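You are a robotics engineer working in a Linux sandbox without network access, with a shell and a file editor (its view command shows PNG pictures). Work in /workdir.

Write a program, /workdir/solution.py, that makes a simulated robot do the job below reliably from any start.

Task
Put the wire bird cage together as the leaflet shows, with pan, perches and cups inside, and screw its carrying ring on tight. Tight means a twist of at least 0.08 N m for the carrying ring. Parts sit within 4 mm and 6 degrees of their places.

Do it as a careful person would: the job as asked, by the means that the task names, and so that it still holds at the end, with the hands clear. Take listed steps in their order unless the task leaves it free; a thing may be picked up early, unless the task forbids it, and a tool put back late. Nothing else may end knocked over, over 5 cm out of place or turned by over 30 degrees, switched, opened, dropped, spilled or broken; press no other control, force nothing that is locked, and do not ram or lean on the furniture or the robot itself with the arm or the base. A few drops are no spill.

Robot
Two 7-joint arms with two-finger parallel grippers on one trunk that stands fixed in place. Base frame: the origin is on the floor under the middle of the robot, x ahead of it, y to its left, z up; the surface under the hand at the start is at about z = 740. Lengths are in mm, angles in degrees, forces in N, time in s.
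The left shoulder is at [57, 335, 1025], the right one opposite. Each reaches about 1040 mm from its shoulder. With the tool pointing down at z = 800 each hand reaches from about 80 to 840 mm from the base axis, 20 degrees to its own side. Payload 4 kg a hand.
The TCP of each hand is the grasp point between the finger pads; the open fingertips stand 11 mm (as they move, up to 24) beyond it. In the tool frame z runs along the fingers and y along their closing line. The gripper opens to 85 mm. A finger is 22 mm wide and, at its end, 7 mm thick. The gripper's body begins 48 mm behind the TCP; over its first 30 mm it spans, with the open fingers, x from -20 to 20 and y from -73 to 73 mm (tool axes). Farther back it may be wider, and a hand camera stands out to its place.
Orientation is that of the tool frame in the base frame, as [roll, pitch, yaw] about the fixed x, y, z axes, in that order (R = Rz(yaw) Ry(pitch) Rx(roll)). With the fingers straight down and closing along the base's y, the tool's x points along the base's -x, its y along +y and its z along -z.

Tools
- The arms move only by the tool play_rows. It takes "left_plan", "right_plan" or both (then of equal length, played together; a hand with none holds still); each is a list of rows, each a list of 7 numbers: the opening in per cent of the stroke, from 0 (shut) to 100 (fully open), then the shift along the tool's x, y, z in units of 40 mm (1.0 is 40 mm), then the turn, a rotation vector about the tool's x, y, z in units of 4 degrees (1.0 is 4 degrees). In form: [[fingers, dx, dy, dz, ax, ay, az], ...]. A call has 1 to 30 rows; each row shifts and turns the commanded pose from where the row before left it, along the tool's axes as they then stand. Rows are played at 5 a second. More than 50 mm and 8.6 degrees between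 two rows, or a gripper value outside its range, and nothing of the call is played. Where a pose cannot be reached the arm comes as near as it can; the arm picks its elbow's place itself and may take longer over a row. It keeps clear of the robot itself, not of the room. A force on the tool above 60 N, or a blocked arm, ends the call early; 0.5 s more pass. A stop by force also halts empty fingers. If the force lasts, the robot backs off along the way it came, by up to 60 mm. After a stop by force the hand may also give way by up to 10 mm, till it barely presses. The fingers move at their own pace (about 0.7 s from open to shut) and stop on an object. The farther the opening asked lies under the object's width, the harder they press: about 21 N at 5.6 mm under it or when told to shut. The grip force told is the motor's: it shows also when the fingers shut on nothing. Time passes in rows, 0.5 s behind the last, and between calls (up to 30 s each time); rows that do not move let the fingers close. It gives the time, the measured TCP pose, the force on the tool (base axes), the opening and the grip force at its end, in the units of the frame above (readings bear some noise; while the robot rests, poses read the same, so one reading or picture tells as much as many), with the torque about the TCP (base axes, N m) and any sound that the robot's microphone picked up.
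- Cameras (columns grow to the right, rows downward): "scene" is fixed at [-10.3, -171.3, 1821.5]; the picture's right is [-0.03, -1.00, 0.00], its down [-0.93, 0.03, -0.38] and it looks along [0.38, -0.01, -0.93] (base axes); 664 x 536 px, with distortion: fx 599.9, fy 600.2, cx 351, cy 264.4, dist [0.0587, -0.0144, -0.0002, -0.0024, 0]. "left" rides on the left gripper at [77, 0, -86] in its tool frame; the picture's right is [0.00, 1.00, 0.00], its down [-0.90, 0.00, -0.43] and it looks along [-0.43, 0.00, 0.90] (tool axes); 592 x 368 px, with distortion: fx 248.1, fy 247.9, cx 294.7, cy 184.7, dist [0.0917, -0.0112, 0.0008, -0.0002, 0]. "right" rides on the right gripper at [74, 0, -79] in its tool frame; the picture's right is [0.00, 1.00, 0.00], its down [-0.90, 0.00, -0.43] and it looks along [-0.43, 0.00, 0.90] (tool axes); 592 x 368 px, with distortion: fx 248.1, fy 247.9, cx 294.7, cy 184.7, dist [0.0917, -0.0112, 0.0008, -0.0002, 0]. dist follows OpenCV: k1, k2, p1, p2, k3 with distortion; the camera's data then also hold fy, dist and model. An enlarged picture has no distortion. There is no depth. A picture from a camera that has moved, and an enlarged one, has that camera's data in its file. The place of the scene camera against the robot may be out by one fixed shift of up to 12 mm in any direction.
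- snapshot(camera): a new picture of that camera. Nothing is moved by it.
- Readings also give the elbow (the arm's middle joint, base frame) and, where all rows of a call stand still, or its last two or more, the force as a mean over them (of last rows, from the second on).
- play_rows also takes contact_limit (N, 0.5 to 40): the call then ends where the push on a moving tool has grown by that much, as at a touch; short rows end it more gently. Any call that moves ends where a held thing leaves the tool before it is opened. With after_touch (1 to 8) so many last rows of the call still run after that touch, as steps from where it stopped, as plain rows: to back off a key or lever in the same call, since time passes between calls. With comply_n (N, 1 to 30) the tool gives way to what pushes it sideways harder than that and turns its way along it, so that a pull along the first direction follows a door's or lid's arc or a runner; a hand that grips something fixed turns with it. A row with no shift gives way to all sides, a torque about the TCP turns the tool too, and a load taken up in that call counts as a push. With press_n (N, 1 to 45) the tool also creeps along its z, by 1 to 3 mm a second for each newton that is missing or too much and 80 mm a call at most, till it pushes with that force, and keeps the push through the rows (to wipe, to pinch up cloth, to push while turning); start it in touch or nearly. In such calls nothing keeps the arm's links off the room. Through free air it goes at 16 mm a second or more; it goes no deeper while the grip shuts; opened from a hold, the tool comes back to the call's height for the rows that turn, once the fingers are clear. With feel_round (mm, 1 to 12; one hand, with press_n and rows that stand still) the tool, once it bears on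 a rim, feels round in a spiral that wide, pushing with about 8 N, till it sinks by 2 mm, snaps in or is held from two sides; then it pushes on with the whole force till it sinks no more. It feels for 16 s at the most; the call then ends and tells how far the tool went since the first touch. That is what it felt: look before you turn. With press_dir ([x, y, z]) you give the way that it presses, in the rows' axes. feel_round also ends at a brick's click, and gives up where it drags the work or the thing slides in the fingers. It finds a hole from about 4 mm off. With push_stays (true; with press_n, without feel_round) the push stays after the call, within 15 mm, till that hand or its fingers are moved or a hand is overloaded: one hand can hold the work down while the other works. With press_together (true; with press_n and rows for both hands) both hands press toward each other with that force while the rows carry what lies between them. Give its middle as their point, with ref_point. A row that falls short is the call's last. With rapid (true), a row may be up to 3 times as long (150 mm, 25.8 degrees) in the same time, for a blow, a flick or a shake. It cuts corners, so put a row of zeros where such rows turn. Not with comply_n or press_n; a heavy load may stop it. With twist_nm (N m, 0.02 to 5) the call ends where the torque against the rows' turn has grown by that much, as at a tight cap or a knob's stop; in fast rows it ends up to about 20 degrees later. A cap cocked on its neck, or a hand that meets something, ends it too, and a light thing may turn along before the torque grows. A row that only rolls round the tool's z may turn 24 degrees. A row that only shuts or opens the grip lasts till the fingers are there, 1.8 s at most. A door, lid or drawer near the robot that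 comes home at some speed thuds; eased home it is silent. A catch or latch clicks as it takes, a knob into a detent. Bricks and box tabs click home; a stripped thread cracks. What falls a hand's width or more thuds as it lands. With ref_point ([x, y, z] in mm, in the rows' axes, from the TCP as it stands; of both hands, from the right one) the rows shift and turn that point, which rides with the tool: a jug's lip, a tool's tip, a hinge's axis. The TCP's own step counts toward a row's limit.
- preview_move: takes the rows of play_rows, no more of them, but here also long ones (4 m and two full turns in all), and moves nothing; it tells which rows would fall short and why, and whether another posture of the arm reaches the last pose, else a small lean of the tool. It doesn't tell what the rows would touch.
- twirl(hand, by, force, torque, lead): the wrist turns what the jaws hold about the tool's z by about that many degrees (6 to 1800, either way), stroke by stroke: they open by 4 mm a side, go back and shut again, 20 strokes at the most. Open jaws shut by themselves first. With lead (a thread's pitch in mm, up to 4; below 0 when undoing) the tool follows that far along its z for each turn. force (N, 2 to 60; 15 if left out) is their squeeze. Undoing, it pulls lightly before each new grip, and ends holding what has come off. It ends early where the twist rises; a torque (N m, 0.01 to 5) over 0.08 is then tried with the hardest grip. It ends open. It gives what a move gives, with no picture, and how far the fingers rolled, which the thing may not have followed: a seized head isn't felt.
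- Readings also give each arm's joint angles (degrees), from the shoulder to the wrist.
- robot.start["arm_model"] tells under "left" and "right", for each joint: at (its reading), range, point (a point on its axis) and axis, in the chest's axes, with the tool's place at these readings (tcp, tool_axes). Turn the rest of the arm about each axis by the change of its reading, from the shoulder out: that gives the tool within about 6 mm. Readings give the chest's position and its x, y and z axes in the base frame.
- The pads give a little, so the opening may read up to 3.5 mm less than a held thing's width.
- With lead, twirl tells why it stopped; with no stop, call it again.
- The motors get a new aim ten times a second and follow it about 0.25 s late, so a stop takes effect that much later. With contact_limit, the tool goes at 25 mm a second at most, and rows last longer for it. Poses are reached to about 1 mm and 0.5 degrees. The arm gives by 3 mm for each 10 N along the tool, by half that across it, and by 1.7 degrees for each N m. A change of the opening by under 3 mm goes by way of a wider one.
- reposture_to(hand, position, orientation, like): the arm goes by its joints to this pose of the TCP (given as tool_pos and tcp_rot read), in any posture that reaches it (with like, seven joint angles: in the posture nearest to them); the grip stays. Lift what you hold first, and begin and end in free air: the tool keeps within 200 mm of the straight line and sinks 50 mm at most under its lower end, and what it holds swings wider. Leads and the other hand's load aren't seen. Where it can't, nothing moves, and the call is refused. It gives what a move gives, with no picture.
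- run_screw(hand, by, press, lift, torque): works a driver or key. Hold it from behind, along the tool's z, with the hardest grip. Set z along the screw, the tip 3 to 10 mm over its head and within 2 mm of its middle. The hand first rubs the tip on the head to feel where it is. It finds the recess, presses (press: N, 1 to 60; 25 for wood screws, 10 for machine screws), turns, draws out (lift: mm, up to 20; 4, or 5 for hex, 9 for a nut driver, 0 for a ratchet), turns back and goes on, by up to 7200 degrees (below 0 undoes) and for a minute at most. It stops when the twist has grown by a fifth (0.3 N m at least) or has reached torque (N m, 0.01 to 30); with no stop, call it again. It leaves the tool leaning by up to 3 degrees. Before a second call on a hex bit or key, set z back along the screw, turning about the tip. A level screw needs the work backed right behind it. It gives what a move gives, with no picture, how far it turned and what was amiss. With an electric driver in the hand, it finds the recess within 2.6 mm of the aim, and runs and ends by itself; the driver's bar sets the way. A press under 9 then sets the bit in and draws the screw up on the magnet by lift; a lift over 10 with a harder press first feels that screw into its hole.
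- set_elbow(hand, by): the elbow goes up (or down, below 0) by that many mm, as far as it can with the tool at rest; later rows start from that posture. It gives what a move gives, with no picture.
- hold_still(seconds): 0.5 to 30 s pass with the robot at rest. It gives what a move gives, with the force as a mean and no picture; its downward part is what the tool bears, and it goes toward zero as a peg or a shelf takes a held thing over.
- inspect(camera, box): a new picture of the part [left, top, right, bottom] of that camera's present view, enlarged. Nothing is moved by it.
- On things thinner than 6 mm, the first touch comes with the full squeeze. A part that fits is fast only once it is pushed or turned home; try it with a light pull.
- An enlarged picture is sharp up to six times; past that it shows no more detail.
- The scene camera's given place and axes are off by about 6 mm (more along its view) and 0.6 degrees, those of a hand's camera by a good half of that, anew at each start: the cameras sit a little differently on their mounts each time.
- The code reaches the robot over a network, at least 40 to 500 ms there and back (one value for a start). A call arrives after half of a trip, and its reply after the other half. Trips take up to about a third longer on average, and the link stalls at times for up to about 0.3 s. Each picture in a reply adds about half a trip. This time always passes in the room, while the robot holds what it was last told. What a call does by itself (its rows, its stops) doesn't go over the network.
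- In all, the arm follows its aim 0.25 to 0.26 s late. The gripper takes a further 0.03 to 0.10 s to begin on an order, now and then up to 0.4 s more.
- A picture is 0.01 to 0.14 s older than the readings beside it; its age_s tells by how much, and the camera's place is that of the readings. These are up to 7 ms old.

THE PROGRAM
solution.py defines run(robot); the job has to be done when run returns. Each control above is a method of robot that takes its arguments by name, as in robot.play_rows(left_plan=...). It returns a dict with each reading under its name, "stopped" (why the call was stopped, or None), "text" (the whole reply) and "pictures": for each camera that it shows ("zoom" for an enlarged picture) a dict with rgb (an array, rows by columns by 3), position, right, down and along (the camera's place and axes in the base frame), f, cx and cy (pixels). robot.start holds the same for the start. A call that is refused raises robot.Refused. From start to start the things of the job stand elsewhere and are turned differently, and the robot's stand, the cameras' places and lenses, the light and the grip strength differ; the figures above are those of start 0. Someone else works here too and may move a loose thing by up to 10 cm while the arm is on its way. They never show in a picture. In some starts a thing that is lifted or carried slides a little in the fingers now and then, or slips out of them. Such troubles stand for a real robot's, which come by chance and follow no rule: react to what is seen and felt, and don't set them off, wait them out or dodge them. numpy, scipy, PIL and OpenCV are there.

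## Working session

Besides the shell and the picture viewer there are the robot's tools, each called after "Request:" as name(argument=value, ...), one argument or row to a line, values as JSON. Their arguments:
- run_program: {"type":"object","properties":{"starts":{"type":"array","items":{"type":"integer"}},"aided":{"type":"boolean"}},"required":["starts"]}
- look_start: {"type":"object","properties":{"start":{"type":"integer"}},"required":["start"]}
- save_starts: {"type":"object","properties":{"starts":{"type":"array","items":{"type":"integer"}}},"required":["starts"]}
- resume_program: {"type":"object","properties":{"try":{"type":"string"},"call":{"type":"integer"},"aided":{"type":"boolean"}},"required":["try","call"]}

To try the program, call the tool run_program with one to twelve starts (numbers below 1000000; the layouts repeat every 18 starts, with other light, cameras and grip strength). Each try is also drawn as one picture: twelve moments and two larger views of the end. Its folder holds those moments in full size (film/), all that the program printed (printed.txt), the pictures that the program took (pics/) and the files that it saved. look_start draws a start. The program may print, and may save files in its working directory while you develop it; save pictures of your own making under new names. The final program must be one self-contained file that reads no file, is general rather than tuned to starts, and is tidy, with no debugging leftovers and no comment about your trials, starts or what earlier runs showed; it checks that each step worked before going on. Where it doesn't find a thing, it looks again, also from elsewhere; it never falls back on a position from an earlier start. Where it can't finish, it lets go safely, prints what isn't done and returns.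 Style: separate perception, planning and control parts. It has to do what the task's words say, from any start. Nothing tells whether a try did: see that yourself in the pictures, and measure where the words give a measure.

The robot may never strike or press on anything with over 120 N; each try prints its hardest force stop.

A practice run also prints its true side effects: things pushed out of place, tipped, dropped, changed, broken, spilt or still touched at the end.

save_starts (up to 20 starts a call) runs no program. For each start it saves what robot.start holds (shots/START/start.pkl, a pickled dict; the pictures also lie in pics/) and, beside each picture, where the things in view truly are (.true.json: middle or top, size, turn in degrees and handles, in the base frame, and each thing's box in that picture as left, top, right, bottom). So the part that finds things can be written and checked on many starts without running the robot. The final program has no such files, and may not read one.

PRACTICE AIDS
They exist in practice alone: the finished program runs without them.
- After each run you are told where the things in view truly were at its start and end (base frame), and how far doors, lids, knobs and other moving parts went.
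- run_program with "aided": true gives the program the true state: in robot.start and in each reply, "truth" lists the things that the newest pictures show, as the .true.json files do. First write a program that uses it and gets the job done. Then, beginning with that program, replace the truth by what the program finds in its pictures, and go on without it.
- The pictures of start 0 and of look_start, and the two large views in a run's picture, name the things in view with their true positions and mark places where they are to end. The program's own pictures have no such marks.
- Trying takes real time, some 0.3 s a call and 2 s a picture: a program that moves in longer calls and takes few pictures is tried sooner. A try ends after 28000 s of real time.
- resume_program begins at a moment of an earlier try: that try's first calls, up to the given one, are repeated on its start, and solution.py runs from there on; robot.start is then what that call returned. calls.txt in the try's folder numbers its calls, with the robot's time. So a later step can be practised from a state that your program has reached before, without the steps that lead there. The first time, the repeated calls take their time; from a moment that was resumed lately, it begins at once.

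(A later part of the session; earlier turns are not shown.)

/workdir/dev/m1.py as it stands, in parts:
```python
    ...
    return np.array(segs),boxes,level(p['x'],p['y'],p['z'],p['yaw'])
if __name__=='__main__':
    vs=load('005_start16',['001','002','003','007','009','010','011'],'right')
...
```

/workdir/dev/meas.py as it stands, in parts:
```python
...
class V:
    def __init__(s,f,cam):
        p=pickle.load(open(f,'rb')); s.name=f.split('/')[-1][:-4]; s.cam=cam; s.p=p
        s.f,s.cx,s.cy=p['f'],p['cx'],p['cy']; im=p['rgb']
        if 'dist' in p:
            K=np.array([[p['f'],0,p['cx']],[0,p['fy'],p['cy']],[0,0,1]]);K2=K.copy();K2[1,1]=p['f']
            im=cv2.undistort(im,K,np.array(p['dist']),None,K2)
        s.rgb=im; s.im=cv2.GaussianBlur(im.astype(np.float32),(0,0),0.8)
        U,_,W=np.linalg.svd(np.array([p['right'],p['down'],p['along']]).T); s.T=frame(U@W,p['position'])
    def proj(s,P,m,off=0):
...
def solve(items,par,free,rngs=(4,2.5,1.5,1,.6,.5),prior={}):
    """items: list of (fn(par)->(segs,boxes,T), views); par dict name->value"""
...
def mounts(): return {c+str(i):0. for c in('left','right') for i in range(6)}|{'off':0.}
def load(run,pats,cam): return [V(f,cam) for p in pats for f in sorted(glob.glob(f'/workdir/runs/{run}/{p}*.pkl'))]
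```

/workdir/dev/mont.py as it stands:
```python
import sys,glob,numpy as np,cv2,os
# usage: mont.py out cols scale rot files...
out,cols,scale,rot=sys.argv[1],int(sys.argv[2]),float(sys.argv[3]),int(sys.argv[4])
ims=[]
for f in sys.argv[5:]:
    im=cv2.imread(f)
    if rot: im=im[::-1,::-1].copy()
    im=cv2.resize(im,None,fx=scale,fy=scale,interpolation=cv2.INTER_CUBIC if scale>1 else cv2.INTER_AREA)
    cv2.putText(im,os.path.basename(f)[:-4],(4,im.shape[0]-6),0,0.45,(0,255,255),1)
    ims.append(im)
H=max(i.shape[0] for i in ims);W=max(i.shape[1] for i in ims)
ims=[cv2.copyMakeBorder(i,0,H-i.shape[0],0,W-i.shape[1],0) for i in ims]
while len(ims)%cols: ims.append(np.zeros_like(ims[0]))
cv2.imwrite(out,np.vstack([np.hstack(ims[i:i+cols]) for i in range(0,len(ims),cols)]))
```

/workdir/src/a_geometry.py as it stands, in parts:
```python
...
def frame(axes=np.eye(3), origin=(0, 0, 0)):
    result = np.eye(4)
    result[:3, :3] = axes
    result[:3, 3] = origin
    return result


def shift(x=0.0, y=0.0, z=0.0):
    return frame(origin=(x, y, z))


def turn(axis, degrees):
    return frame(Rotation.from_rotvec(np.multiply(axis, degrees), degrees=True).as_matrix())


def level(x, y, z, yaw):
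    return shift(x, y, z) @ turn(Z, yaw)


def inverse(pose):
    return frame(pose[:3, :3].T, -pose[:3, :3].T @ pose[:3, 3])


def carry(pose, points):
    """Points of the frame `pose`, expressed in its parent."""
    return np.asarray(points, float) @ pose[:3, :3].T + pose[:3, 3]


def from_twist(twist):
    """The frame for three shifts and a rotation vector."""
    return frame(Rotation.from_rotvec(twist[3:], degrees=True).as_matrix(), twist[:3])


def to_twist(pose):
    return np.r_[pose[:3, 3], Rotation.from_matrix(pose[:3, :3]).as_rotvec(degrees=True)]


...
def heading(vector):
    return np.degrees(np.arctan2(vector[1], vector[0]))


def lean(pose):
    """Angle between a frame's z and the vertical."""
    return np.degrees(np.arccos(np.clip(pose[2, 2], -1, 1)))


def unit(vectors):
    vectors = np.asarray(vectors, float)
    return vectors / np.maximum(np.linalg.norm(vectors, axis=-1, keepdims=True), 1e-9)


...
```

```bash
cd /workdir && cat > src/c_fitting.py <<'E'
# ----------------------------------------------------------------------------
# Perception: fitting a shape's outline to pictures
# ----------------------------------------------------------------------------

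MOUNT_SPREAD = {"left": (3.5,) * 3 + (0.4,) * 3, "right": (3.5,) * 3 + (0.4,) * 3,
                "scene": (9.0,) * 3 + (0.7,) * 3}


class View:
    """A picture without distortion, and the camera that took it.

    `mounts` holds, for each camera, the frame that corrects its stated place;
    `screens` are (pose, shape) pairs that hide what lies behind them.
    """

    def __init__(self, camera, picture, mounts, screens=()):
        self.camera, self.mounts, self.screens = camera, mounts, list(screens)
        self.focal = picture["f"]
        self.centre = np.array([picture["cx"], picture["cy"]]) - 0.5
        self.rgb = picture["rgb"]
        if "dist" in picture:
            lens = np.array([[self.focal, 0, self.centre[0]], [0, self.focal, self.centre[1]], [0, 0, 1]])
            self.rgb = cv2.undistort(self.rgb, lens, np.asarray(picture["dist"], float))
        self.size = np.array(self.rgb.shape[1::-1])
        u, _, vt = np.linalg.svd(np.array([picture["right"], picture["down"], picture["along"]]).T)
        self.stated = frame(u @ vt, picture["position"])

    @property
    def pose(self):
        return self.stated @ self.mounts[self.camera]

    @property
    def eye(self):
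        return self.pose[:3, 3]

    def smooth(self):
        return cv2.GaussianBlur(self.rgb.astype(np.float32), (0, 0), 0.8)

    def project(self, points):
        """Pixels and depths of points."""
        local = carry(inverse(self.pose), points)
        depth = np.maximum(local[..., 2], 1e-3)
        return local[..., :2] / depth[..., None] * self.focal + self.centre, depth

    def ray(self, pixels):
        flat = (np.asarray(pixels, float) - self.centre) / self.focal
        return unit(np.concatenate([flat, np.ones_like(flat[..., :1])], -1) @ self.pose[:3, :3].T)

    def at_height(self, pixels, height):
        ray = self.ray(pixels)
        return self.eye + ray * (height - self.eye[2]) / np.minimum(ray[..., 2:], -1e-3)

    def shows(self, points, margin=3):
        """Which points are inside the picture and behind no screen."""
        pixels, depth = self.project(points)
        seen = (depth > 30) & np.all((pixels > margin) & (pixels < self.size - 1 - margin), axis=-1)
        for pose, shape in self.screens:
            back = inverse(pose)
            seen[seen] = ~shape.hides(carry(back, points[seen]), carry(back, self.eye))
        return seen


class Trace:
    """The outline of a shape at a pose in one view, with the edge strength across it."""

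    MOST_POINTS = 700

    def __init__(self, view, shape, pose, others=()):
        self.view = view
        eye = carry(inverse(pose), view.eye)
        spacing = np.clip(4 * np.linalg.norm(eye - shape.middle) / view.focal, 0.5, 5)
        points, tangents, radii = shape.outline(eye, spacing)
        world = carry(pose, points)
        pixels, depth = view.project(world)
        run = view.project(carry(pose, points + 0.2 * tangents))[0] - pixels
        keep = view.shows(world) & (np.linalg.norm(run, axis=1) * depth / view.focal > 0.04)
        for other_pose, other in others:
            back = inverse(other_pose)
            keep[keep] = ~other.hides(carry(back, world[keep]), carry(back, view.eye))
        keep = np.flatnonzero(keep)
        if len(keep) > self.MOST_POINTS:
            keep = keep[np.linspace(0, len(keep) - 1, self.MOST_POINTS).astype(int)]
        self.points, self.pixels, self.along = points[keep], pixels[keep], unit(run[keep])
        self.across = self.along[:, ::-1] * [1, -1]
        self.scale = view.focal / depth[keep]
        self.half_width = radii[keep] * self.scale

    def __len__(self):
        return len(self.points)

    def strength(self, reach):
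        """Edge strength (0 to 1) at whole-pixel offsets from -reach to reach across each point."""
        image = self.view.smooth()
        wire = np.where(self.half_width > 0, np.hypot(self.half_width, 0.8), 0)[:, None]

        def slope(offsets):
            rise = 0
            for along, side in itertools.product((-1.5, 0, 1.5), (-1, 1)):
                at = (self.pixels[:, None] + (offsets + 0.7 * side)[..., None] * self.across[:, None]
                      + along * self.along[:, None]).astype(np.float32)
                rise = rise + side * cv2.remap(image, at[..., 0], at[..., 1], cv2.INTER_LINEAR,
                                               borderMode=cv2.BORDER_REPLICATE)
            return np.linalg.norm(rise, axis=-1) / 3

        offsets = np.arange(-reach, reach + 1.0)
        value = slope(offsets - wire)
        if wire.any():
            value = np.sqrt(value * slope(offsets + wire))
        return value / (value + 25)

    def match(self, tolerance):
        """Finds the best edge within about `tolerance` mm of each point."""
        spread = np.maximum(tolerance * self.scale, 1.0)
        reach = int(np.ceil(2 * spread.max())) + 1
        value = self.strength(reach)
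        left, middle, right = value[:, :-2], value[:, 1:-1], value[:, 2:]
        offsets = np.arange(1 - reach, reach) + 0.5 * (right - left) / np.maximum(2 * middle - left - right, 1e-6)
        peak = (middle >= left) & (middle > right) & (middle > 0.2)
        merit = np.where(peak, middle * np.exp(-0.5 * np.minimum((offsets / spread[:, None]) ** 2, 50)), 0)
        rows, best = np.arange(len(self)), merit.argmax(1)
        self.trust = np.where(merit[rows, best] > 0.02, middle[rows, best], 0)
        self.found = self.pixels + np.where(self.trust > 0, offsets[rows, best], 0)[:, None] * self.across

    def misfit(self, pose):
        """How far (px) each point lies from its matched edge at that pose."""
        return ((self.view.project(carry(pose, self.points))[0] - self.found) * self.across).sum(1)

    def rates(self, pose):
        """Pixels across the outline for a small twist of the shape, and of the camera."""
        relative = inverse(self.view.pose) @ pose
        local = carry(relative, self.points)
        flat = local[:, :2] / local[:, 2:]
        pull = np.c_[self.across, -(self.across * flat).sum(1)] * self.view.focal / local[:, 2:]
        own = pull @ relative[:3, :3]
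        return (np.c_[own, np.radians(np.cross(self.points, own))],
                -np.c_[pull, np.radians(np.cross(local, pull))])


@dataclass
class Fit:
    """Where a shape was found. `quality` is the share of its outline that lies on edges."""
    pose: np.ndarray
    quality: float = 0.0
    traces: list = field(default_factory=list)
    doubt: np.ndarray = field(default_factory=lambda: np.full(6, np.inf))


def trace_all(views, shape, pose, others=()):
    traces = (Trace(view, shape, pose, others) for view in views)
    return [trace for trace in traces if len(trace) >= 8]


def search(traces, pose, spread):
    """The pose, within `spread` (three shifts, three turns) of the given one, with the strongest outline."""
    random = np.random.default_rng(0)
    spread = np.maximum(spread, 1e-3)
    rates = [trace.rates(pose)[0] for trace in traces]
    reaches = [int(np.clip(2.5 * np.linalg.norm(rate * spread, axis=1).max(), 4, 150)) for rate in rates]
    profiles = [trace.strength(reach).astype(np.float32) for trace, reach in zip(traces, reaches)]
    profiles = [profile - cv2.blur(profile, (41, 1)) * 0.7 for profile in profiles]
    in_mm = np.vstack([rate / trace.scale[:, None] for rate, trace in zip(rates, traces)])
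    stiffness = in_mm.T @ in_mm / len(in_mm)
    start = max(0.25 * np.sqrt(np.diag(stiffness) @ spread ** 2), 0.3)
    twists = np.vstack([np.zeros(6), random.normal(size=(1500, 6)) * spread])
    for blur in np.geomspace(start, 0.2, 7):
        score = -0.004 * ((twists / spread) ** 2).sum(1)
        for trace, rate, reach, profile in zip(traces, rates, reaches, profiles):
            soft = cv2.GaussianBlur(profile, (0, 1), max(blur * np.median(trace.scale), 0.5))
            rows = np.arange(0, len(trace), 2)
            columns = np.clip(np.rint(twists @ rate[rows].T).astype(int) + reach, 0, 2 * reach)
            score = score + soft[rows, columns].sum(1) * 2 / len(in_mm)
        best = twists[np.argsort(-score)[:60]]
        jitter = np.linalg.inv(stiffness / blur ** 2 + np.diag(4 / spread ** 2))
        twists = np.vstack([best, np.repeat(best, 10, 0) + random.multivariate_normal(np.zeros(6), jitter, 600) * 0.6])
    return pose @ from_twist(best[0])


def adjust(traces, pose, prior, spread, tolerance, cameras=()):
    """Least squares on matched traces: the pose and its doubt; the mounts of `cameras` are corrected too."""
    weight_of_prior = 1 / np.concatenate([np.maximum(spread, 1e-3)] + [MOUNT_SPREAD[c] for c in cameras]) ** 2
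    mounts = traces[0].view.mounts
    for softening in (8, 4, 2, 1, 1) if cameras else (2, 1, 1):
        off = np.concatenate([to_twist(inverse(prior) @ pose)] + [to_twist(mounts[c]) for c in cameras])
        normal, pull = np.diag(weight_of_prior), -weight_of_prior * off
        for trace in traces:
            misfit = trace.misfit(pose)
            own, of_camera = trace.rates(pose)
            rate = np.hstack([own] + [of_camera * (c == trace.view.camera) for c in cameras])
            noise = np.hypot(0.5, 0.15 * trace.scale)
            outlying = misfit / np.maximum(0.5 * tolerance * trace.scale, 0.6) / softening
            weight = trace.trust / noise ** 2 / (1 + outlying ** 2) * min(1, 150 / len(trace))
            normal += rate.T @ (rate * weight[:, None])
            pull -= rate.T @ (misfit * weight)
        step = np.linalg.solve(normal, pull)
        pose = pose @ from_twist(step[:6])
        for index, camera in enumerate(cameras, 1):
            mounts[camera] = mounts[camera] @ from_twist(step[6 * index:6 * index + 6])
    return pose, np.sqrt(np.diag(np.linalg.inv(normal)))[:6]


def polish(views, shape, pose, spread, prior=None, others=(), cameras=(), tolerances=(0.8, 0.5, 0.35)):
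    """Settles a pose that is nearly right."""
    prior = pose if prior is None else prior
    fit = Fit(pose)
    for tolerance in tolerances:
        traces = trace_all(views, shape, pose, others)
        if not traces:
            return Fit(pose)
        for trace in traces:
            trace.match(tolerance)
        pose, doubt = adjust(traces, pose, prior, spread, tolerance, cameras)
        close = np.concatenate([(trace.trust > 0) & (abs(trace.misfit(pose)) < np.maximum(0.45 * trace.scale, 0.9))
                                for trace in traces])
        fit = Fit(pose, close.mean(), traces, doubt)
    return fit


def locate(views, shape, guess, spread, others=()):
    """Finds a shape near a guessed pose. `others` are (pose, shape) pairs that may hide it."""
    spread = np.asarray(spread, float)
    pose = guess
    for share in (1, 0.3):
        traces = trace_all(views, shape, pose, others)
        if not traces:
            return Fit(guess)
        pose = search(traces, pose, spread * share)
    return polish(views, shape, pose, spread, guess, others)


E
cat > src/b_shapes.py <<'E'
# ----------------------------------------------------------------------------
# Perception: shapes
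# ----------------------------------------------------------------------------

class Shape:
    """A rigid thing as the camera sees it: edges, wires, boxes and a body of revolution about z.

    `lines` are rows of two ends and a wire radius (0 for a plain edge);
    `profile` is a list of (radius, height) from the bottom up.
    """

    def __init__(self, lines=(), boxes=(), profile=()):
        self.lines = np.array(lines, float).reshape(-1, 7)
        self.boxes = np.array(boxes, float).reshape(-1, 2, 3)
        self.profile = np.array(profile, float).reshape(-1, 2)
        ends = np.vstack([self.lines[:, :3], self.lines[:, 3:6], self.boxes.reshape(-1, 3),
                          *(np.c_[side * self.profile[:, [0, 0]], self.profile[:, 1]] for side in (-1, 1))])
        self.low, self.high = ends.min(0), ends.max(0)
        self.middle = (self.low + self.high) / 2

    def corners(self):
        return np.array(list(itertools.product(*zip(self.low, self.high))))

    def flanks(self, eye):
        """The straight sides of the body of revolution, as seen from `eye`."""
        lines = []
        for (r0, z0), (r1, z1) in zip(self.profile, self.profile[1:]):
            if z1 - z0 < 2:
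                continue
            cosine = (r0 + (r1 - r0) * (eye[2] - z0) / (z1 - z0)) / max(np.hypot(*eye[:2]), 1e-6)
            if abs(cosine) < 1:
                for angle in np.arctan2(eye[1], eye[0]) + np.array([-1, 1]) * np.arccos(cosine):
                    c, s = np.cos(angle), np.sin(angle)
                    lines.append((r0 * c, r0 * s, z0, r1 * c, r1 * s, z1, 0))
        return np.array(lines).reshape(-1, 7)

    def outline(self, eye, spacing):
        """Points, directions and wire radii along all lines that `eye` can see."""
        lines = np.vstack([self.lines, self.flanks(eye)])
        spans = lines[:, 3:6] - lines[:, :3]
        ends = np.cumsum(np.linalg.norm(spans, axis=1))
        walked = np.arange(spacing / 2, ends[-1], spacing)
        index = np.searchsorted(ends, walked)
        tangents = unit(spans)[index]
        points = lines[index, 3:6] - tangents * (ends[index] - walked)[:, None]
        seen = ~self.hides(points, eye)
        return points[seen], tangents[seen], lines[index, 6][seen]

    def hides(self, points, eye):
        """Which points have a solid part of this shape between them and `eye`."""
        way = eye - points
        way = np.where(abs(way) < 1e-9, 1e-9, way)
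        hidden = np.zeros(len(points), bool)
        for low, high in self.boxes:
            first, second = (low + 0.1 - points) / way, (high - 0.1 - points) / way
            enter, leave = np.minimum(first, second).max(1), np.maximum(first, second).min(1)
            hidden |= (leave > np.maximum(enter, 0)) & (enter < 1)
        if len(self.profile):
            radii, heights = self.profile.T
            steps = np.geomspace(0.6, 2.5 * max(np.ptp(heights), radii.max()), 14)
            probes = points[:, None] + unit(way)[:, None] * steps[:, None]
            wall = np.interp(probes[..., 2], heights, radii, left=0, right=0)
            inside = (np.hypot(probes[..., 0], probes[..., 1]) < wall - 0.15) & (probes[..., 2] < heights[-1] - 0.1)
            hidden |= (inside & (probes[..., 2] > heights[0] + 0.1)).any(1)
        return hidden


def chain(points, radius=0.0):
    return [(*a, *b, radius) for a, b in zip(points, points[1:])]


def loop(points, radius=0.0):
    return chain([*points, points[0]], radius)


def circle(radius, pose=np.eye(4), wire=0.0, sides=36):
    angles = np.arange(sides) * 2 * np.pi / sides
    return loop(list(carry(pose, np.c_[np.cos(angles), np.sin(angles), 0 * angles] * radius)), wire)


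def rectangle(half_x, half_y, z):
    return loop([(-half_x, -half_y, z), (half_x, -half_y, z), (half_x, half_y, z), (-half_x, half_y, z)])


def box(xs, ys, zs):
    return tuple(zip(sorted(xs), sorted(ys), sorted(zs)))


BASE_HALF = (118.0, 88.0)
FLOOR_Z = 14.0
POST_TOP = 156.0
WALL_AT = (100.5, 70.5)


def base_shape():
    """The plate with four posts; each post has a slot toward either neighbour."""
    lines = rectangle(BASE_HALF[0] - 0.4, BASE_HALF[1] - 0.4, FLOOR_Z - 0.4)
    boxes = [box((-BASE_HALF[0] + 0.4, BASE_HALF[0] - 0.4), (-BASE_HALF[1] + 0.4, BASE_HALF[1] - 0.4), (0, FLOOR_Z - 0.4))]
    inner, bottom, slot, outer = -7.7, -3.3, 2.05, 7.8
    section = np.array([(outer, outer), (inner, outer), (inner, slot), (bottom, slot), (bottom, -slot),
                        (inner, -slot), (inner, inner), (-slot, inner), (-slot, bottom), (slot, bottom),
                        (slot, inner), (outer, inner)])
    blocks = np.array([(bottom, outer, bottom, outer), (inner, bottom, slot, outer),
                       (slot, outer, inner, bottom), (inner, -slot, inner, -slot)])
    for sides in itertools.product((-1, 1), repeat=2):
        corners = (section + WALL_AT) * sides
        rim = loop([(x, y, POST_TOP) for x, y in corners])
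        lines += [rim[k] for k in (0, 1, 2, 3, 4, 5, 6, 7, 8, 9, 10, 11)]
        lines += [(x, y, FLOOR_Z + 20, x, y, POST_TOP - 2, 0) for x, y in corners[[0, 1, 2, 5, 6, 7, 10, 11]]]
        boxes += [box((block[:2] + WALL_AT[0]) * sides[0], (block[2:] + WALL_AT[1]) * sides[1], (FLOOR_Z, POST_TOP))
                  for block in blocks]
    return Shape(lines, boxes)


BASE = base_shape()


E
cat > dev/lib.py <<'E'
import sys,pickle,glob,time,os
for f in sorted(glob.glob('/workdir/src/[a-z]_*.py')): exec(compile(open(f).read(),f,'exec'))
np.set_printoptions(precision=2,suppress=True,linewidth=170)
def new_mounts(): return {c:np.eye(4) for c in('left','right','scene')}
def loadv(run,pats,cam,mounts):
    out=[]
    for p in pats:
        for f in sorted(glob.glob(f'/workdir/runs/{run}/{p}*.pkl')):
            d=pickle.load(open(f,'rb')); v=View(cam,d,mounts); v.name=os.path.basename(f)[:-4]; v.d=d; out.append(v)
    return out
def overlay(v,items,sc=1):
    im=cv2.resize(np.ascontiguousarray(v.rgb[:,:,::-1]),None,fx=sc,fy=sc,interpolation=cv2.INTER_CUBIC)
    for shape,pose in items:
        t=Trace(v,shape,pose)
        for s in (-1,1):
            for u in (t.pixels+s*t.half_width[:,None]*t.across+.5)*sc-.5:
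                if 0<=u[0]<im.shape[1]-2 and 0<=u[1]<im.shape[0]-2:
                    a,b=int(u[1]+.5),int(u[0]+.5); im[a:a+1+(sc>1.4),b:b+1+(sc>1.4)]=(0,255,0)
    cv2.putText(im,getattr(v,'name',''),(4,14),0,.45,(0,255,255),1)
    return im
def sheet(ims,cols=3,out='a',scale=1):
    H=max(i.shape[0] for i in ims);W=max(i.shape[1] for i in ims)
    ims=[cv2.copyMakeBorder(i,0,H-i.shape[0],0,W-i.shape[1],0) for i in ims]
    while len(ims)%cols: ims.append(np.zeros_like(ims[0]))
    im=np.vstack([np.hstack(ims[i:i+cols]) for i in range(0,len(ims),cols)])
    if scale!=1: im=cv2.resize(im,None,fx=scale,fy=scale,interpolation=cv2.INTER_AREA)
    cv2.imwrite(f'/workdir/view/{out}.png',im)
def pstr(T): return f'{T[:3,3]} yaw {heading(T[:3,0]):.2f} lean {lean(T):.2f}'
E
cat > dev/m3.py <<'E'
from lib import *
M=new_mounts()
vs=loadv('007_start16',['*calright*z'],'right',M)+loadv('007_start16',['*calleft*z'],'left',M)
g=level(461,-170,740,-90); tr=[]
for k in range(0,len(vs),3):
    t=time.time(); f=locate(vs[k:k+3],BASE,g,(4,4,4,.5,.5,1)); print(vs[k].name,pstr(f.pose),round(f.quality,2),round(time.time()-t,1)); tr+=f.traces
sp=np.array((20,20,5,.01,.01,5))
pose,_=adjust(tr,g,g,sp,1.0,('left','right')); print(pstr(pose),{c:to_twist(m) for c,m in M.items()})
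f=polish(vs,BASE,pose,sp,g,cameras=('left','right')); print(pstr(f.pose),f.quality,f.doubt,{c:to_twist(m) for c,m in M.items()})
for k in range(0,len(vs),3):
    q=polish(vs[k:k+3],BASE,f.pose,np.array((4,4,4,.01,.01,1))); print(vs[k].name,to_twist(inverse(f.pose)@q.pose),round(q.quality,2))
pickle.dump((M,f.pose),open('cal16.pkl','wb'))
E
cd dev && time python3 m3.py
```

```text
001_calright0_z0 [ 463.34 -169.14  739.15] yaw -89.87 lean 0.07 0.95 0.8
005_calright-90_z0 [ 461.8  -172.2   739.17] yaw -89.75 lean 0.33 0.86 0.7
009_calright180_z0 [ 458.02 -170.8   739.17] yaw -89.83 lean 0.23 0.9 0.7
013_calright90_z0 [ 459.87 -168.04  739.14] yaw -89.69 lean 0.49 0.87 0.7
017_calright90_z0 [ 459.46 -166.55  740.11] yaw -89.79 lean 0.12 0.84 0.6
021_calleft0_z0 [ 463.47 -172.18  736.2 ] yaw -89.62 lean 0.10 0.91 0.7
025_calleft-90_z0 [ 460.85 -172.21  736.23] yaw -89.54 lean 0.36 0.88 0.6
029_calleft180_z0 [ 460.22 -169.54  736.11] yaw -89.56 lean 0.26 0.89 0.7
033_calleft90_z0 [ 464.04 -168.79  735.33] yaw -89.52 lean 0.31 0.87 0.7
037_calleft-90_z0 [ 460.58 -174.5   737.21] yaw -89.42 lean 0.33 0.91 0.6
[ 461.07 -170.24  741.26] yaw -89.64 lean 0.01 {'left': array([ 3.27,  0.14, -5.08, -0.01, -0.37, -0.01]), 'right': array([-1.19, -3.13, -3.06, -0.22,  0.02, -0.25]), 'scene': array([0., 0., 0., 0., 0., 0.])}
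[ 460.69 -169.99  740.73] yaw -89.64 lean 0.01 0.7017879948914432 [0.02 0.02 0.09 0.01 0.01 0.05] {'left': array([ 3.27, -1.11, -4.23, -0.14, -0.44,  0.11]), 'right': array([-0.71, -3.15, -2.47, -0.18, -0.01, -0.2 ]), 'scene': array([0., 0., 0., 0., 0., 0.])}
001_calright0_z0 [-0.09 -0.05  0.1   0.   -0.01  0.01] 0.93
005_calright-90_z0 [-0.23 -0.07 -0.03  0.    0.    0.04] 0.87
009_calright180_z0 [-0.16 -0.23  0.07  0.   -0.   -0.02] 0.9
013_calright90_z0 [-0.07  0.01 -0.17 -0.   -0.01  0.09] 0.85
017_calright90_z0 [-0.12 -0.15 -0.22  0.    0.    0.02] 0.85
021_calleft0_z0 [0.48 0.1  0.93 0.   0.   0.13] 0.57
025_calleft-90_z0 [ 0.53  0.19 -0.55  0.   -0.   -0.1 ] 0.87
029_calleft180_z0 [-0.2   1.17 -0.8  -0.    0.   -0.15] 0.89
033_calleft90_z0 [ 0.42  1.16 -1.58  0.   -0.    0.21] 0.55
037_calleft-90_z0 [ 0.31  0.02 -0.17  0.   -0.01 -0.06] 0.84
real	0m14.185s
user	0m16.840s
sys	0m0.894s
```

```bash
cd /workdir/dev && cat > m3.py <<'E'
from lib import *
for cam in ('right','left'):
    M=new_mounts()
    vs=loadv('007_start16',[f'*cal{cam}*z'],cam,M)
    g=level(461,-170,740,-90); tr=[]
    for k in range(0,len(vs),3):
        f=locate(vs[k:k+3],BASE,g,(4,4,4,.5,.5,1)); tr+=f.traces
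    for sp in (np.array((20,20,5,.01,.01,5)),np.array((20,20,5,1,1,5))):
        pose=g
        for i in range(4): pose,_=adjust(tr,pose,g,sp,2.0,(cam,))
        print(cam,pstr(pose),to_twist(M[cam]))
        for k in range(0,len(vs),3):
            q=locate(vs[k:k+3],BASE,pose,np.array((2,2,2,.3,.3,1))); print(vs[k].name,to_twist(q.pose@inverse(pose)@shift(*pose[:3,3]))-np.r_[pose[:3,3],0,0,0],round(q.quality,2))
E
time python3 m3.py
```

```text
right [ 460.55 -169.89  740.16] yaw -89.78 lean 0.03 [-0.09 -3.47 -1.95 -0.21 -0.11 -0.05]
001_calright0_z0 [ 0.35 -0.19  0.07 -0.15 -0.15 -0.08] 0.95
005_calright-90_z0 [ 0.3   0.11  0.06  0.03 -0.13  0.04] 0.86
009_calright180_z0 [-0.13  0.04  0.09  0.03  0.01 -0.05] 0.9
013_calright90_z0 [ 0.12 -0.54  0.1  -0.24  0.03  0.09] 0.87
017_calright90_z0 [-0.15  0.72 -0.24  0.16 -0.   -0.05] 0.84
right [ 460.61 -169.99  740.09] yaw -89.73 lean 0.09 [-0.18 -3.45 -1.88 -0.2  -0.09 -0.09]
001_calright0_z0 [ 0.28 -0.09  0.06 -0.1  -0.11 -0.09] 0.95
005_calright-90_z0 [ 0.24  0.22  0.06  0.08 -0.1   0.03] 0.86
009_calright180_z0 [-0.17  0.14  0.07  0.08  0.03 -0.05] 0.9
013_calright90_z0 [ 0.03 -0.47  0.1  -0.2   0.07  0.09] 0.88
017_calright90_z0 [-0.17  0.83 -0.25  0.2   0.01 -0.06] 0.84
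left [ 461.82 -170.73  740.66] yaw -89.40 lean 0.05 [ 2.37  0.14 -4.86  0.02 -0.12 -0.18]
021_calleft0_z0 [-0.04 -0.09  0.11 -0.06  0.03 -0.09] 0.91
025_calleft-90_z0 [-0.03  0.12 -0.1   0.05  0.    0.05] 0.88
029_calleft180_z0 [ 0.08 -0.16  0.04 -0.06 -0.05 -0.03] 0.89
033_calleft90_z0 [-0.42 -0.29  0.18 -0.16  0.18  0.07] 0.85
037_calleft-90_z0 [ 0.01 -0.3   0.02 -0.12 -0.03  0.02] 0.91
left [ 462.05 -170.81  740.71] yaw -89.60 lean 0.17 [ 2.71  0.17 -4.97  0.02 -0.18  0.02]
021_calleft0_z0 [-0.24  0.03  0.16 -0.01  0.13 -0.1 ] 0.91
025_calleft-90_z0 [ 0.23  0.26  0.13  0.11 -0.09  0.01] 0.88
029_calleft180_z0 [-0.14 -0.11  0.09 -0.04  0.06 -0.04] 0.88
033_calleft90_z0 [-0.67 -0.21  0.23 -0.11  0.3   0.06] 0.84
037_calleft-90_z0 [-0.01 -0.16  0.05 -0.08 -0.02  0.04] 0.91
real	0m20.452s
user	0m30.929s
sys	0m0.913s
```

```bash
cd /workdir
R=runs/007_start16; python3 dev/mont.py view/a.png 3 1.05 1 $R/041*.png $R/04[347]*.png $R/049*.png $R/05[0356]*.png
```

```text
(no output)
```

View /workdir/view/a.png

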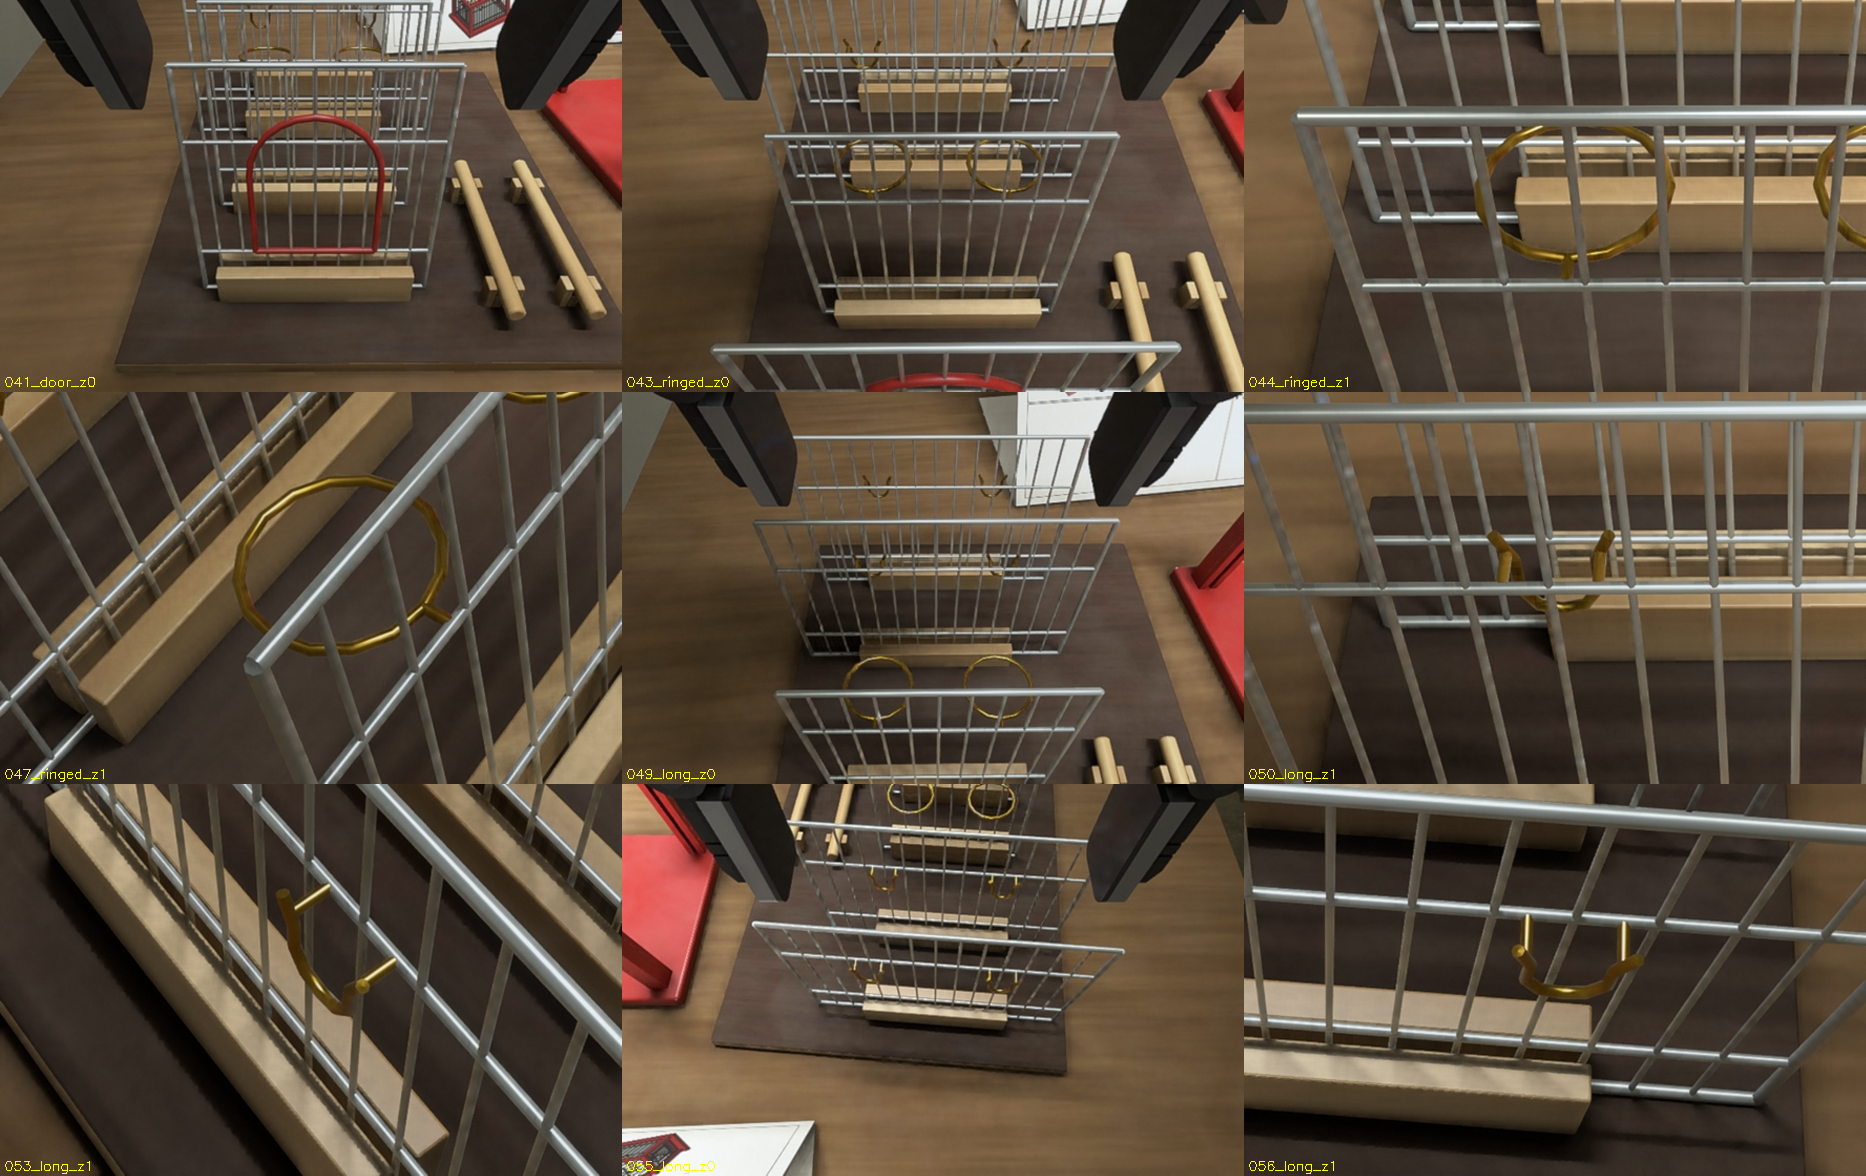

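```bash
cd /workdir/dev && cat > m4.py <<'E'
from lib import *
M=new_mounts(); M['left']=from_twist(np.array([2.37,0.14,-4.86,0.02,-0.12,-0.18])); M['right']=from_twist(np.array([-0.09,-3.47,-1.95,-0.21,-0.11,-0.05]))
def fr(w): return Shape(loop([(-w,0,1.5),(w,0,1.5),(w,0,138.5),(-w,0,138.5)],1.5))
def rect(v,T,xr,zr,s=4,y=0):
    xs=np.arange(xr[0],xr[1],1/s); zs=np.arange(zr[1],zr[0],-1/s); P=np.stack(np.broadcast_arrays(xs[None],y,zs[:,None]),-1)
    uv,_=v.project(carry(T,P)); im=cv2.remap(np.ascontiguousarray(v.rgb[:,:,::-1]),uv[...,0].astype('f4'),uv[...,1].astype('f4'),cv2.INTER_CUBIC)
    for x in range(int(np.ceil(xr[0]/10))*10,int(xr[1]),10): u=int((x-xr[0])*s); cv2.line(im,(u,0),(u,8),(0,255,0)); cv2.putText(im,str(x),(u-8,20),0,.33,(0,255,0))
    for z in range(int(np.ceil(zr[0]/10))*10,int(zr[1]),10): u=int((zr[1]-z)*s); cv2.line(im,(0,u),(8,u),(0,255,0)); cv2.putText(im,str(z),(10,u+3),0,.33,(0,255,0))
    return im
if __name__=='__main__':
  ims=[]; out={}
  for name,pats,w,c,tl,off in(('door',['041'],64.5,(322,177,819),4,0),('ringed',['043','046','044','047'],64.5,(418,169,817),-6,19.5),('long',['052','055','056','053'],94.5,(565,156,819),-4,4)):
    vs=loadv('007_start16',pats,'left',M)
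    g=level(*c,-95)@turn(X,tl)@shift(0,-off,-70)@shift(.8,1.2,.7)
    f=locate(vs,fr(w),g,(2,2,1,1.5,.3,1)); print(name,pstr(f.pose),f.quality); out[name]=f.pose
    ims.append(rect(vs[0] if name!='long' else vs[1],f.pose,(-w-8,w+8),(-8,148)))
  cv2.imwrite('../view/a.png',np.hstack(ims)); pickle.dump(out,open('walls16.pkl','wb'))
E
python3 m4.py
```

```text
door [324.7  177.79 750.95] yaw -93.95 lean 0.91 0.7254098360655737
ringed [392.41 170.99 749.61] yaw -94.33 lean 5.85 0.7925407925407926
long [555.5  157.23 752.55] yaw -94.65 lean 5.45 0.7432692307692308
```

View /workdir/view/a.png

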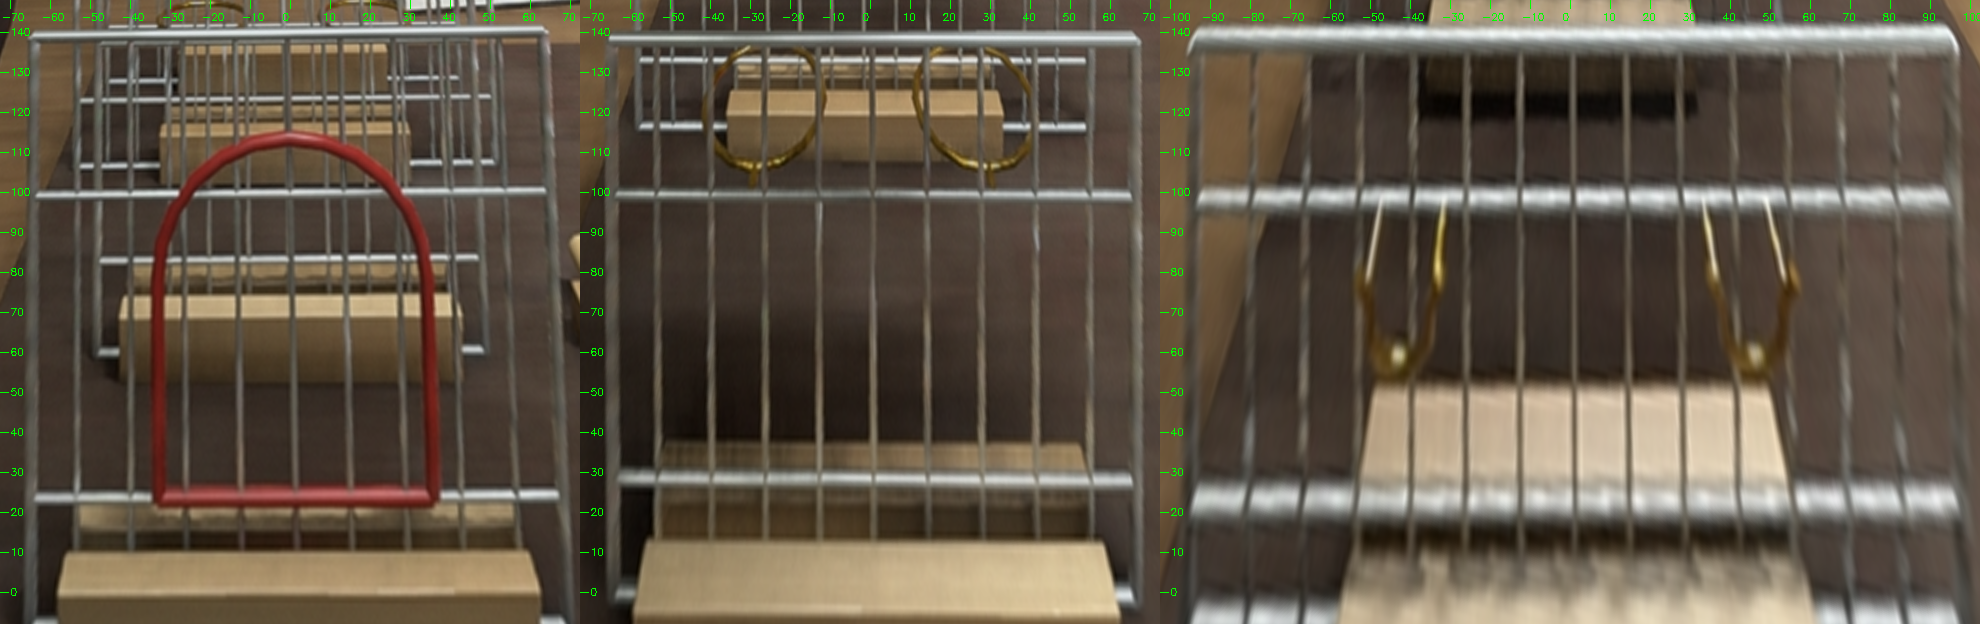

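```bash
cd /workdir/dev && cat > m5.py <<'E'
from m4 import *
import meas
def grid(p,w):
    L=loop([(-w,0,p['zb']),(w,0,p['zb']),(w,0,p['zt']),(-w,0,p['zt'])],p['rf'])
    n=4 if w<70 else 6
    L+=[(k*p['pitch'],0,4,k*p['pitch'],0,136,p['rb']) for k in range(-n,n+1)]
    L+=[(-w+3,0,z,w-3,0,z,p['rr']) for z in (p['z1'],p['z2'])]
    return L
P=dict(zb=1.5,zt=138.5,rf=1.5,pitch=13.5,rb=.9,rr=1.2,z1=29,z2=100,ws=64.5,wl=94.5,rx=30,ry=22,rz=101,rR=17.3,hx=40,hy=8,hz=93,hR=6.5,ht=103,hw=8.6,hm=98)
def rings(p): return [l for s in(-1,1) for l in circle(p['rR'],shift(s*p['rx'],p['ry'],p['rz']),1.0,16)]
def hooks(p):
    L=[]
    for s in(-1,1):
        a=np.radians(np.arange(180,361,30)); pts=[(-p['hw'],p['ht']),(-p['hR'],p['hm'])]+[(p['hR']*np.cos(t),p['hz']+p['hR']*np.sin(t)) for t in a]+[(p['hR'],p['hm']),(p['hw'],p['ht'])]
        L+=chain([(s*p['hx']+x,p['hy'],z) for x,z in pts],1.0)
    return L
if __name__=='__main__':
  ims=[]; poses={}; V={}
  for name,pats,w,c,tl,off in(('door',['041'],64.5,(322,177,819),4,0),('ringed',['043','046','044','047'],64.5,(418,169,817),-6,19.5),('long',['052','055','056','053'],94.5,(565,156,819),-4,4)):
    vs=loadv('007_start16',pats,'left',M)
    g=shift(.8,-.7,.7)@level(*c,-94.7)@turn(X,tl)@shift(0,-off,-70)
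    f=locate(vs,Shape(grid(P,w)),g,(1.5,2,.7,1,.2,.6)); print(name,pstr(f.pose),f.quality); poses[name]=f.pose; V[name]=meas.load('007_start16',pats,'left')
  par=meas.mounts()|P|{'off':-.5}|{f'left{i}':v for i,v in enumerate(to_twist(M['left']))}|{f'{n}_{i}':0. for n in poses for i in range(6)}
  def mk(n,extra):
    return lambda p:(np.array(grid(p,p['wl'] if n=='long' else p['ws'])+(extra(p) if extra else [])),[],poses[n]@from_twist(np.array([p[f'{n}_{i}'] for i in range(6)])))
  items=[(mk('ringed',None),V['ringed']),(mk('long',None),V['long'])]
  fr=[f'{n}_{i}' for n in('ringed','long') for i in range(6)]
  par=meas.solve(items,par,fr+['zb','rf','pitch','z1','z2','ws','wl'][::1][:1]+['pitch','z1','z2','ws','wl'],rngs=(2,1.5,1,.7,.6))
  T=lambda n:poses[n]@from_twist(np.array([par[f'{n}_{i}'] for i in range(6)]))
  par=meas.solve([(lambda p:(np.array(rings(p)),[],T('ringed')),V['ringed'])],par,['rx','ry','rz','rR'],rngs=(3,2,1.5,1,.7))
  par=meas.solve([(lambda p:(np.array(hooks(p)),[],T('long')),V['long'])],par,['hx','hy','hz','hR','ht','hw'],rngs=(3,2,1.5,1,.7))
  for n in('ringed','long'): print(pstr(T(n)))
  vs=loadv('007_start16',['044','047','053','056'],'left',M)
  S1=Shape(grid(par,par['ws'])+rings(par)); S2=Shape(grid(par,par['wl'])+hooks(par))
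  sheet([overlay(v,[(S1,T('ringed')),] if i<2 else [(S2,T('long'))],1.5) for i,v in enumerate(vs)],2)
E
python3 m5.py
```

```text
door [329.53 175.87 751.37] yaw -94.44 lean 3.26 0.5628571428571428
ringed [391.84 170.11 749.92] yaw -94.55 lean 5.91 0.8089285714285714
long [556.95 156.11 750.1 ] yaw -94.73 lean 4.31 0.79
043:0.11 046:0.19 044:0.05 047:0.05 052:0.17 055:0.15 056:0.08 053:0.05 {'ringed_0': -0.01, 'ringed_1': -0.04, 'ringed_2': 0.17, 'ringed_3': 0.02, 'ringed_4': -0.03, 'ringed_5': -0.0, 'long_0': -0.01, 'long_1': 0.04, 'long_2': 0.33, 'long_3': -0.02, 'long_4': -0.06, 'long_5': 0.05, 'zb': 1.42, 'pitch': 13.45, 'z1': 28.93, 'z2': 99.83, 'ws': 65.08, 'wl': 95.26}
043:0.23 046:0.17 044:0.21 047:0.12 {'rx': 30.24, 'ry': 22.67, 'rz': 99.87, 'rR': 17.0}
052:0.30 055:0.38 056:0.39 053:0.39 {'hx': 40.96, 'hy': 7.74, 'hz': 89.56, 'hR': 6.54, 'ht': 4401.26, 'hw': 1819.19}
[391.82 170.12 750.09] yaw -94.55 lean 5.90
[557.01 156.12 750.42] yaw -94.68 lean 4.33
```

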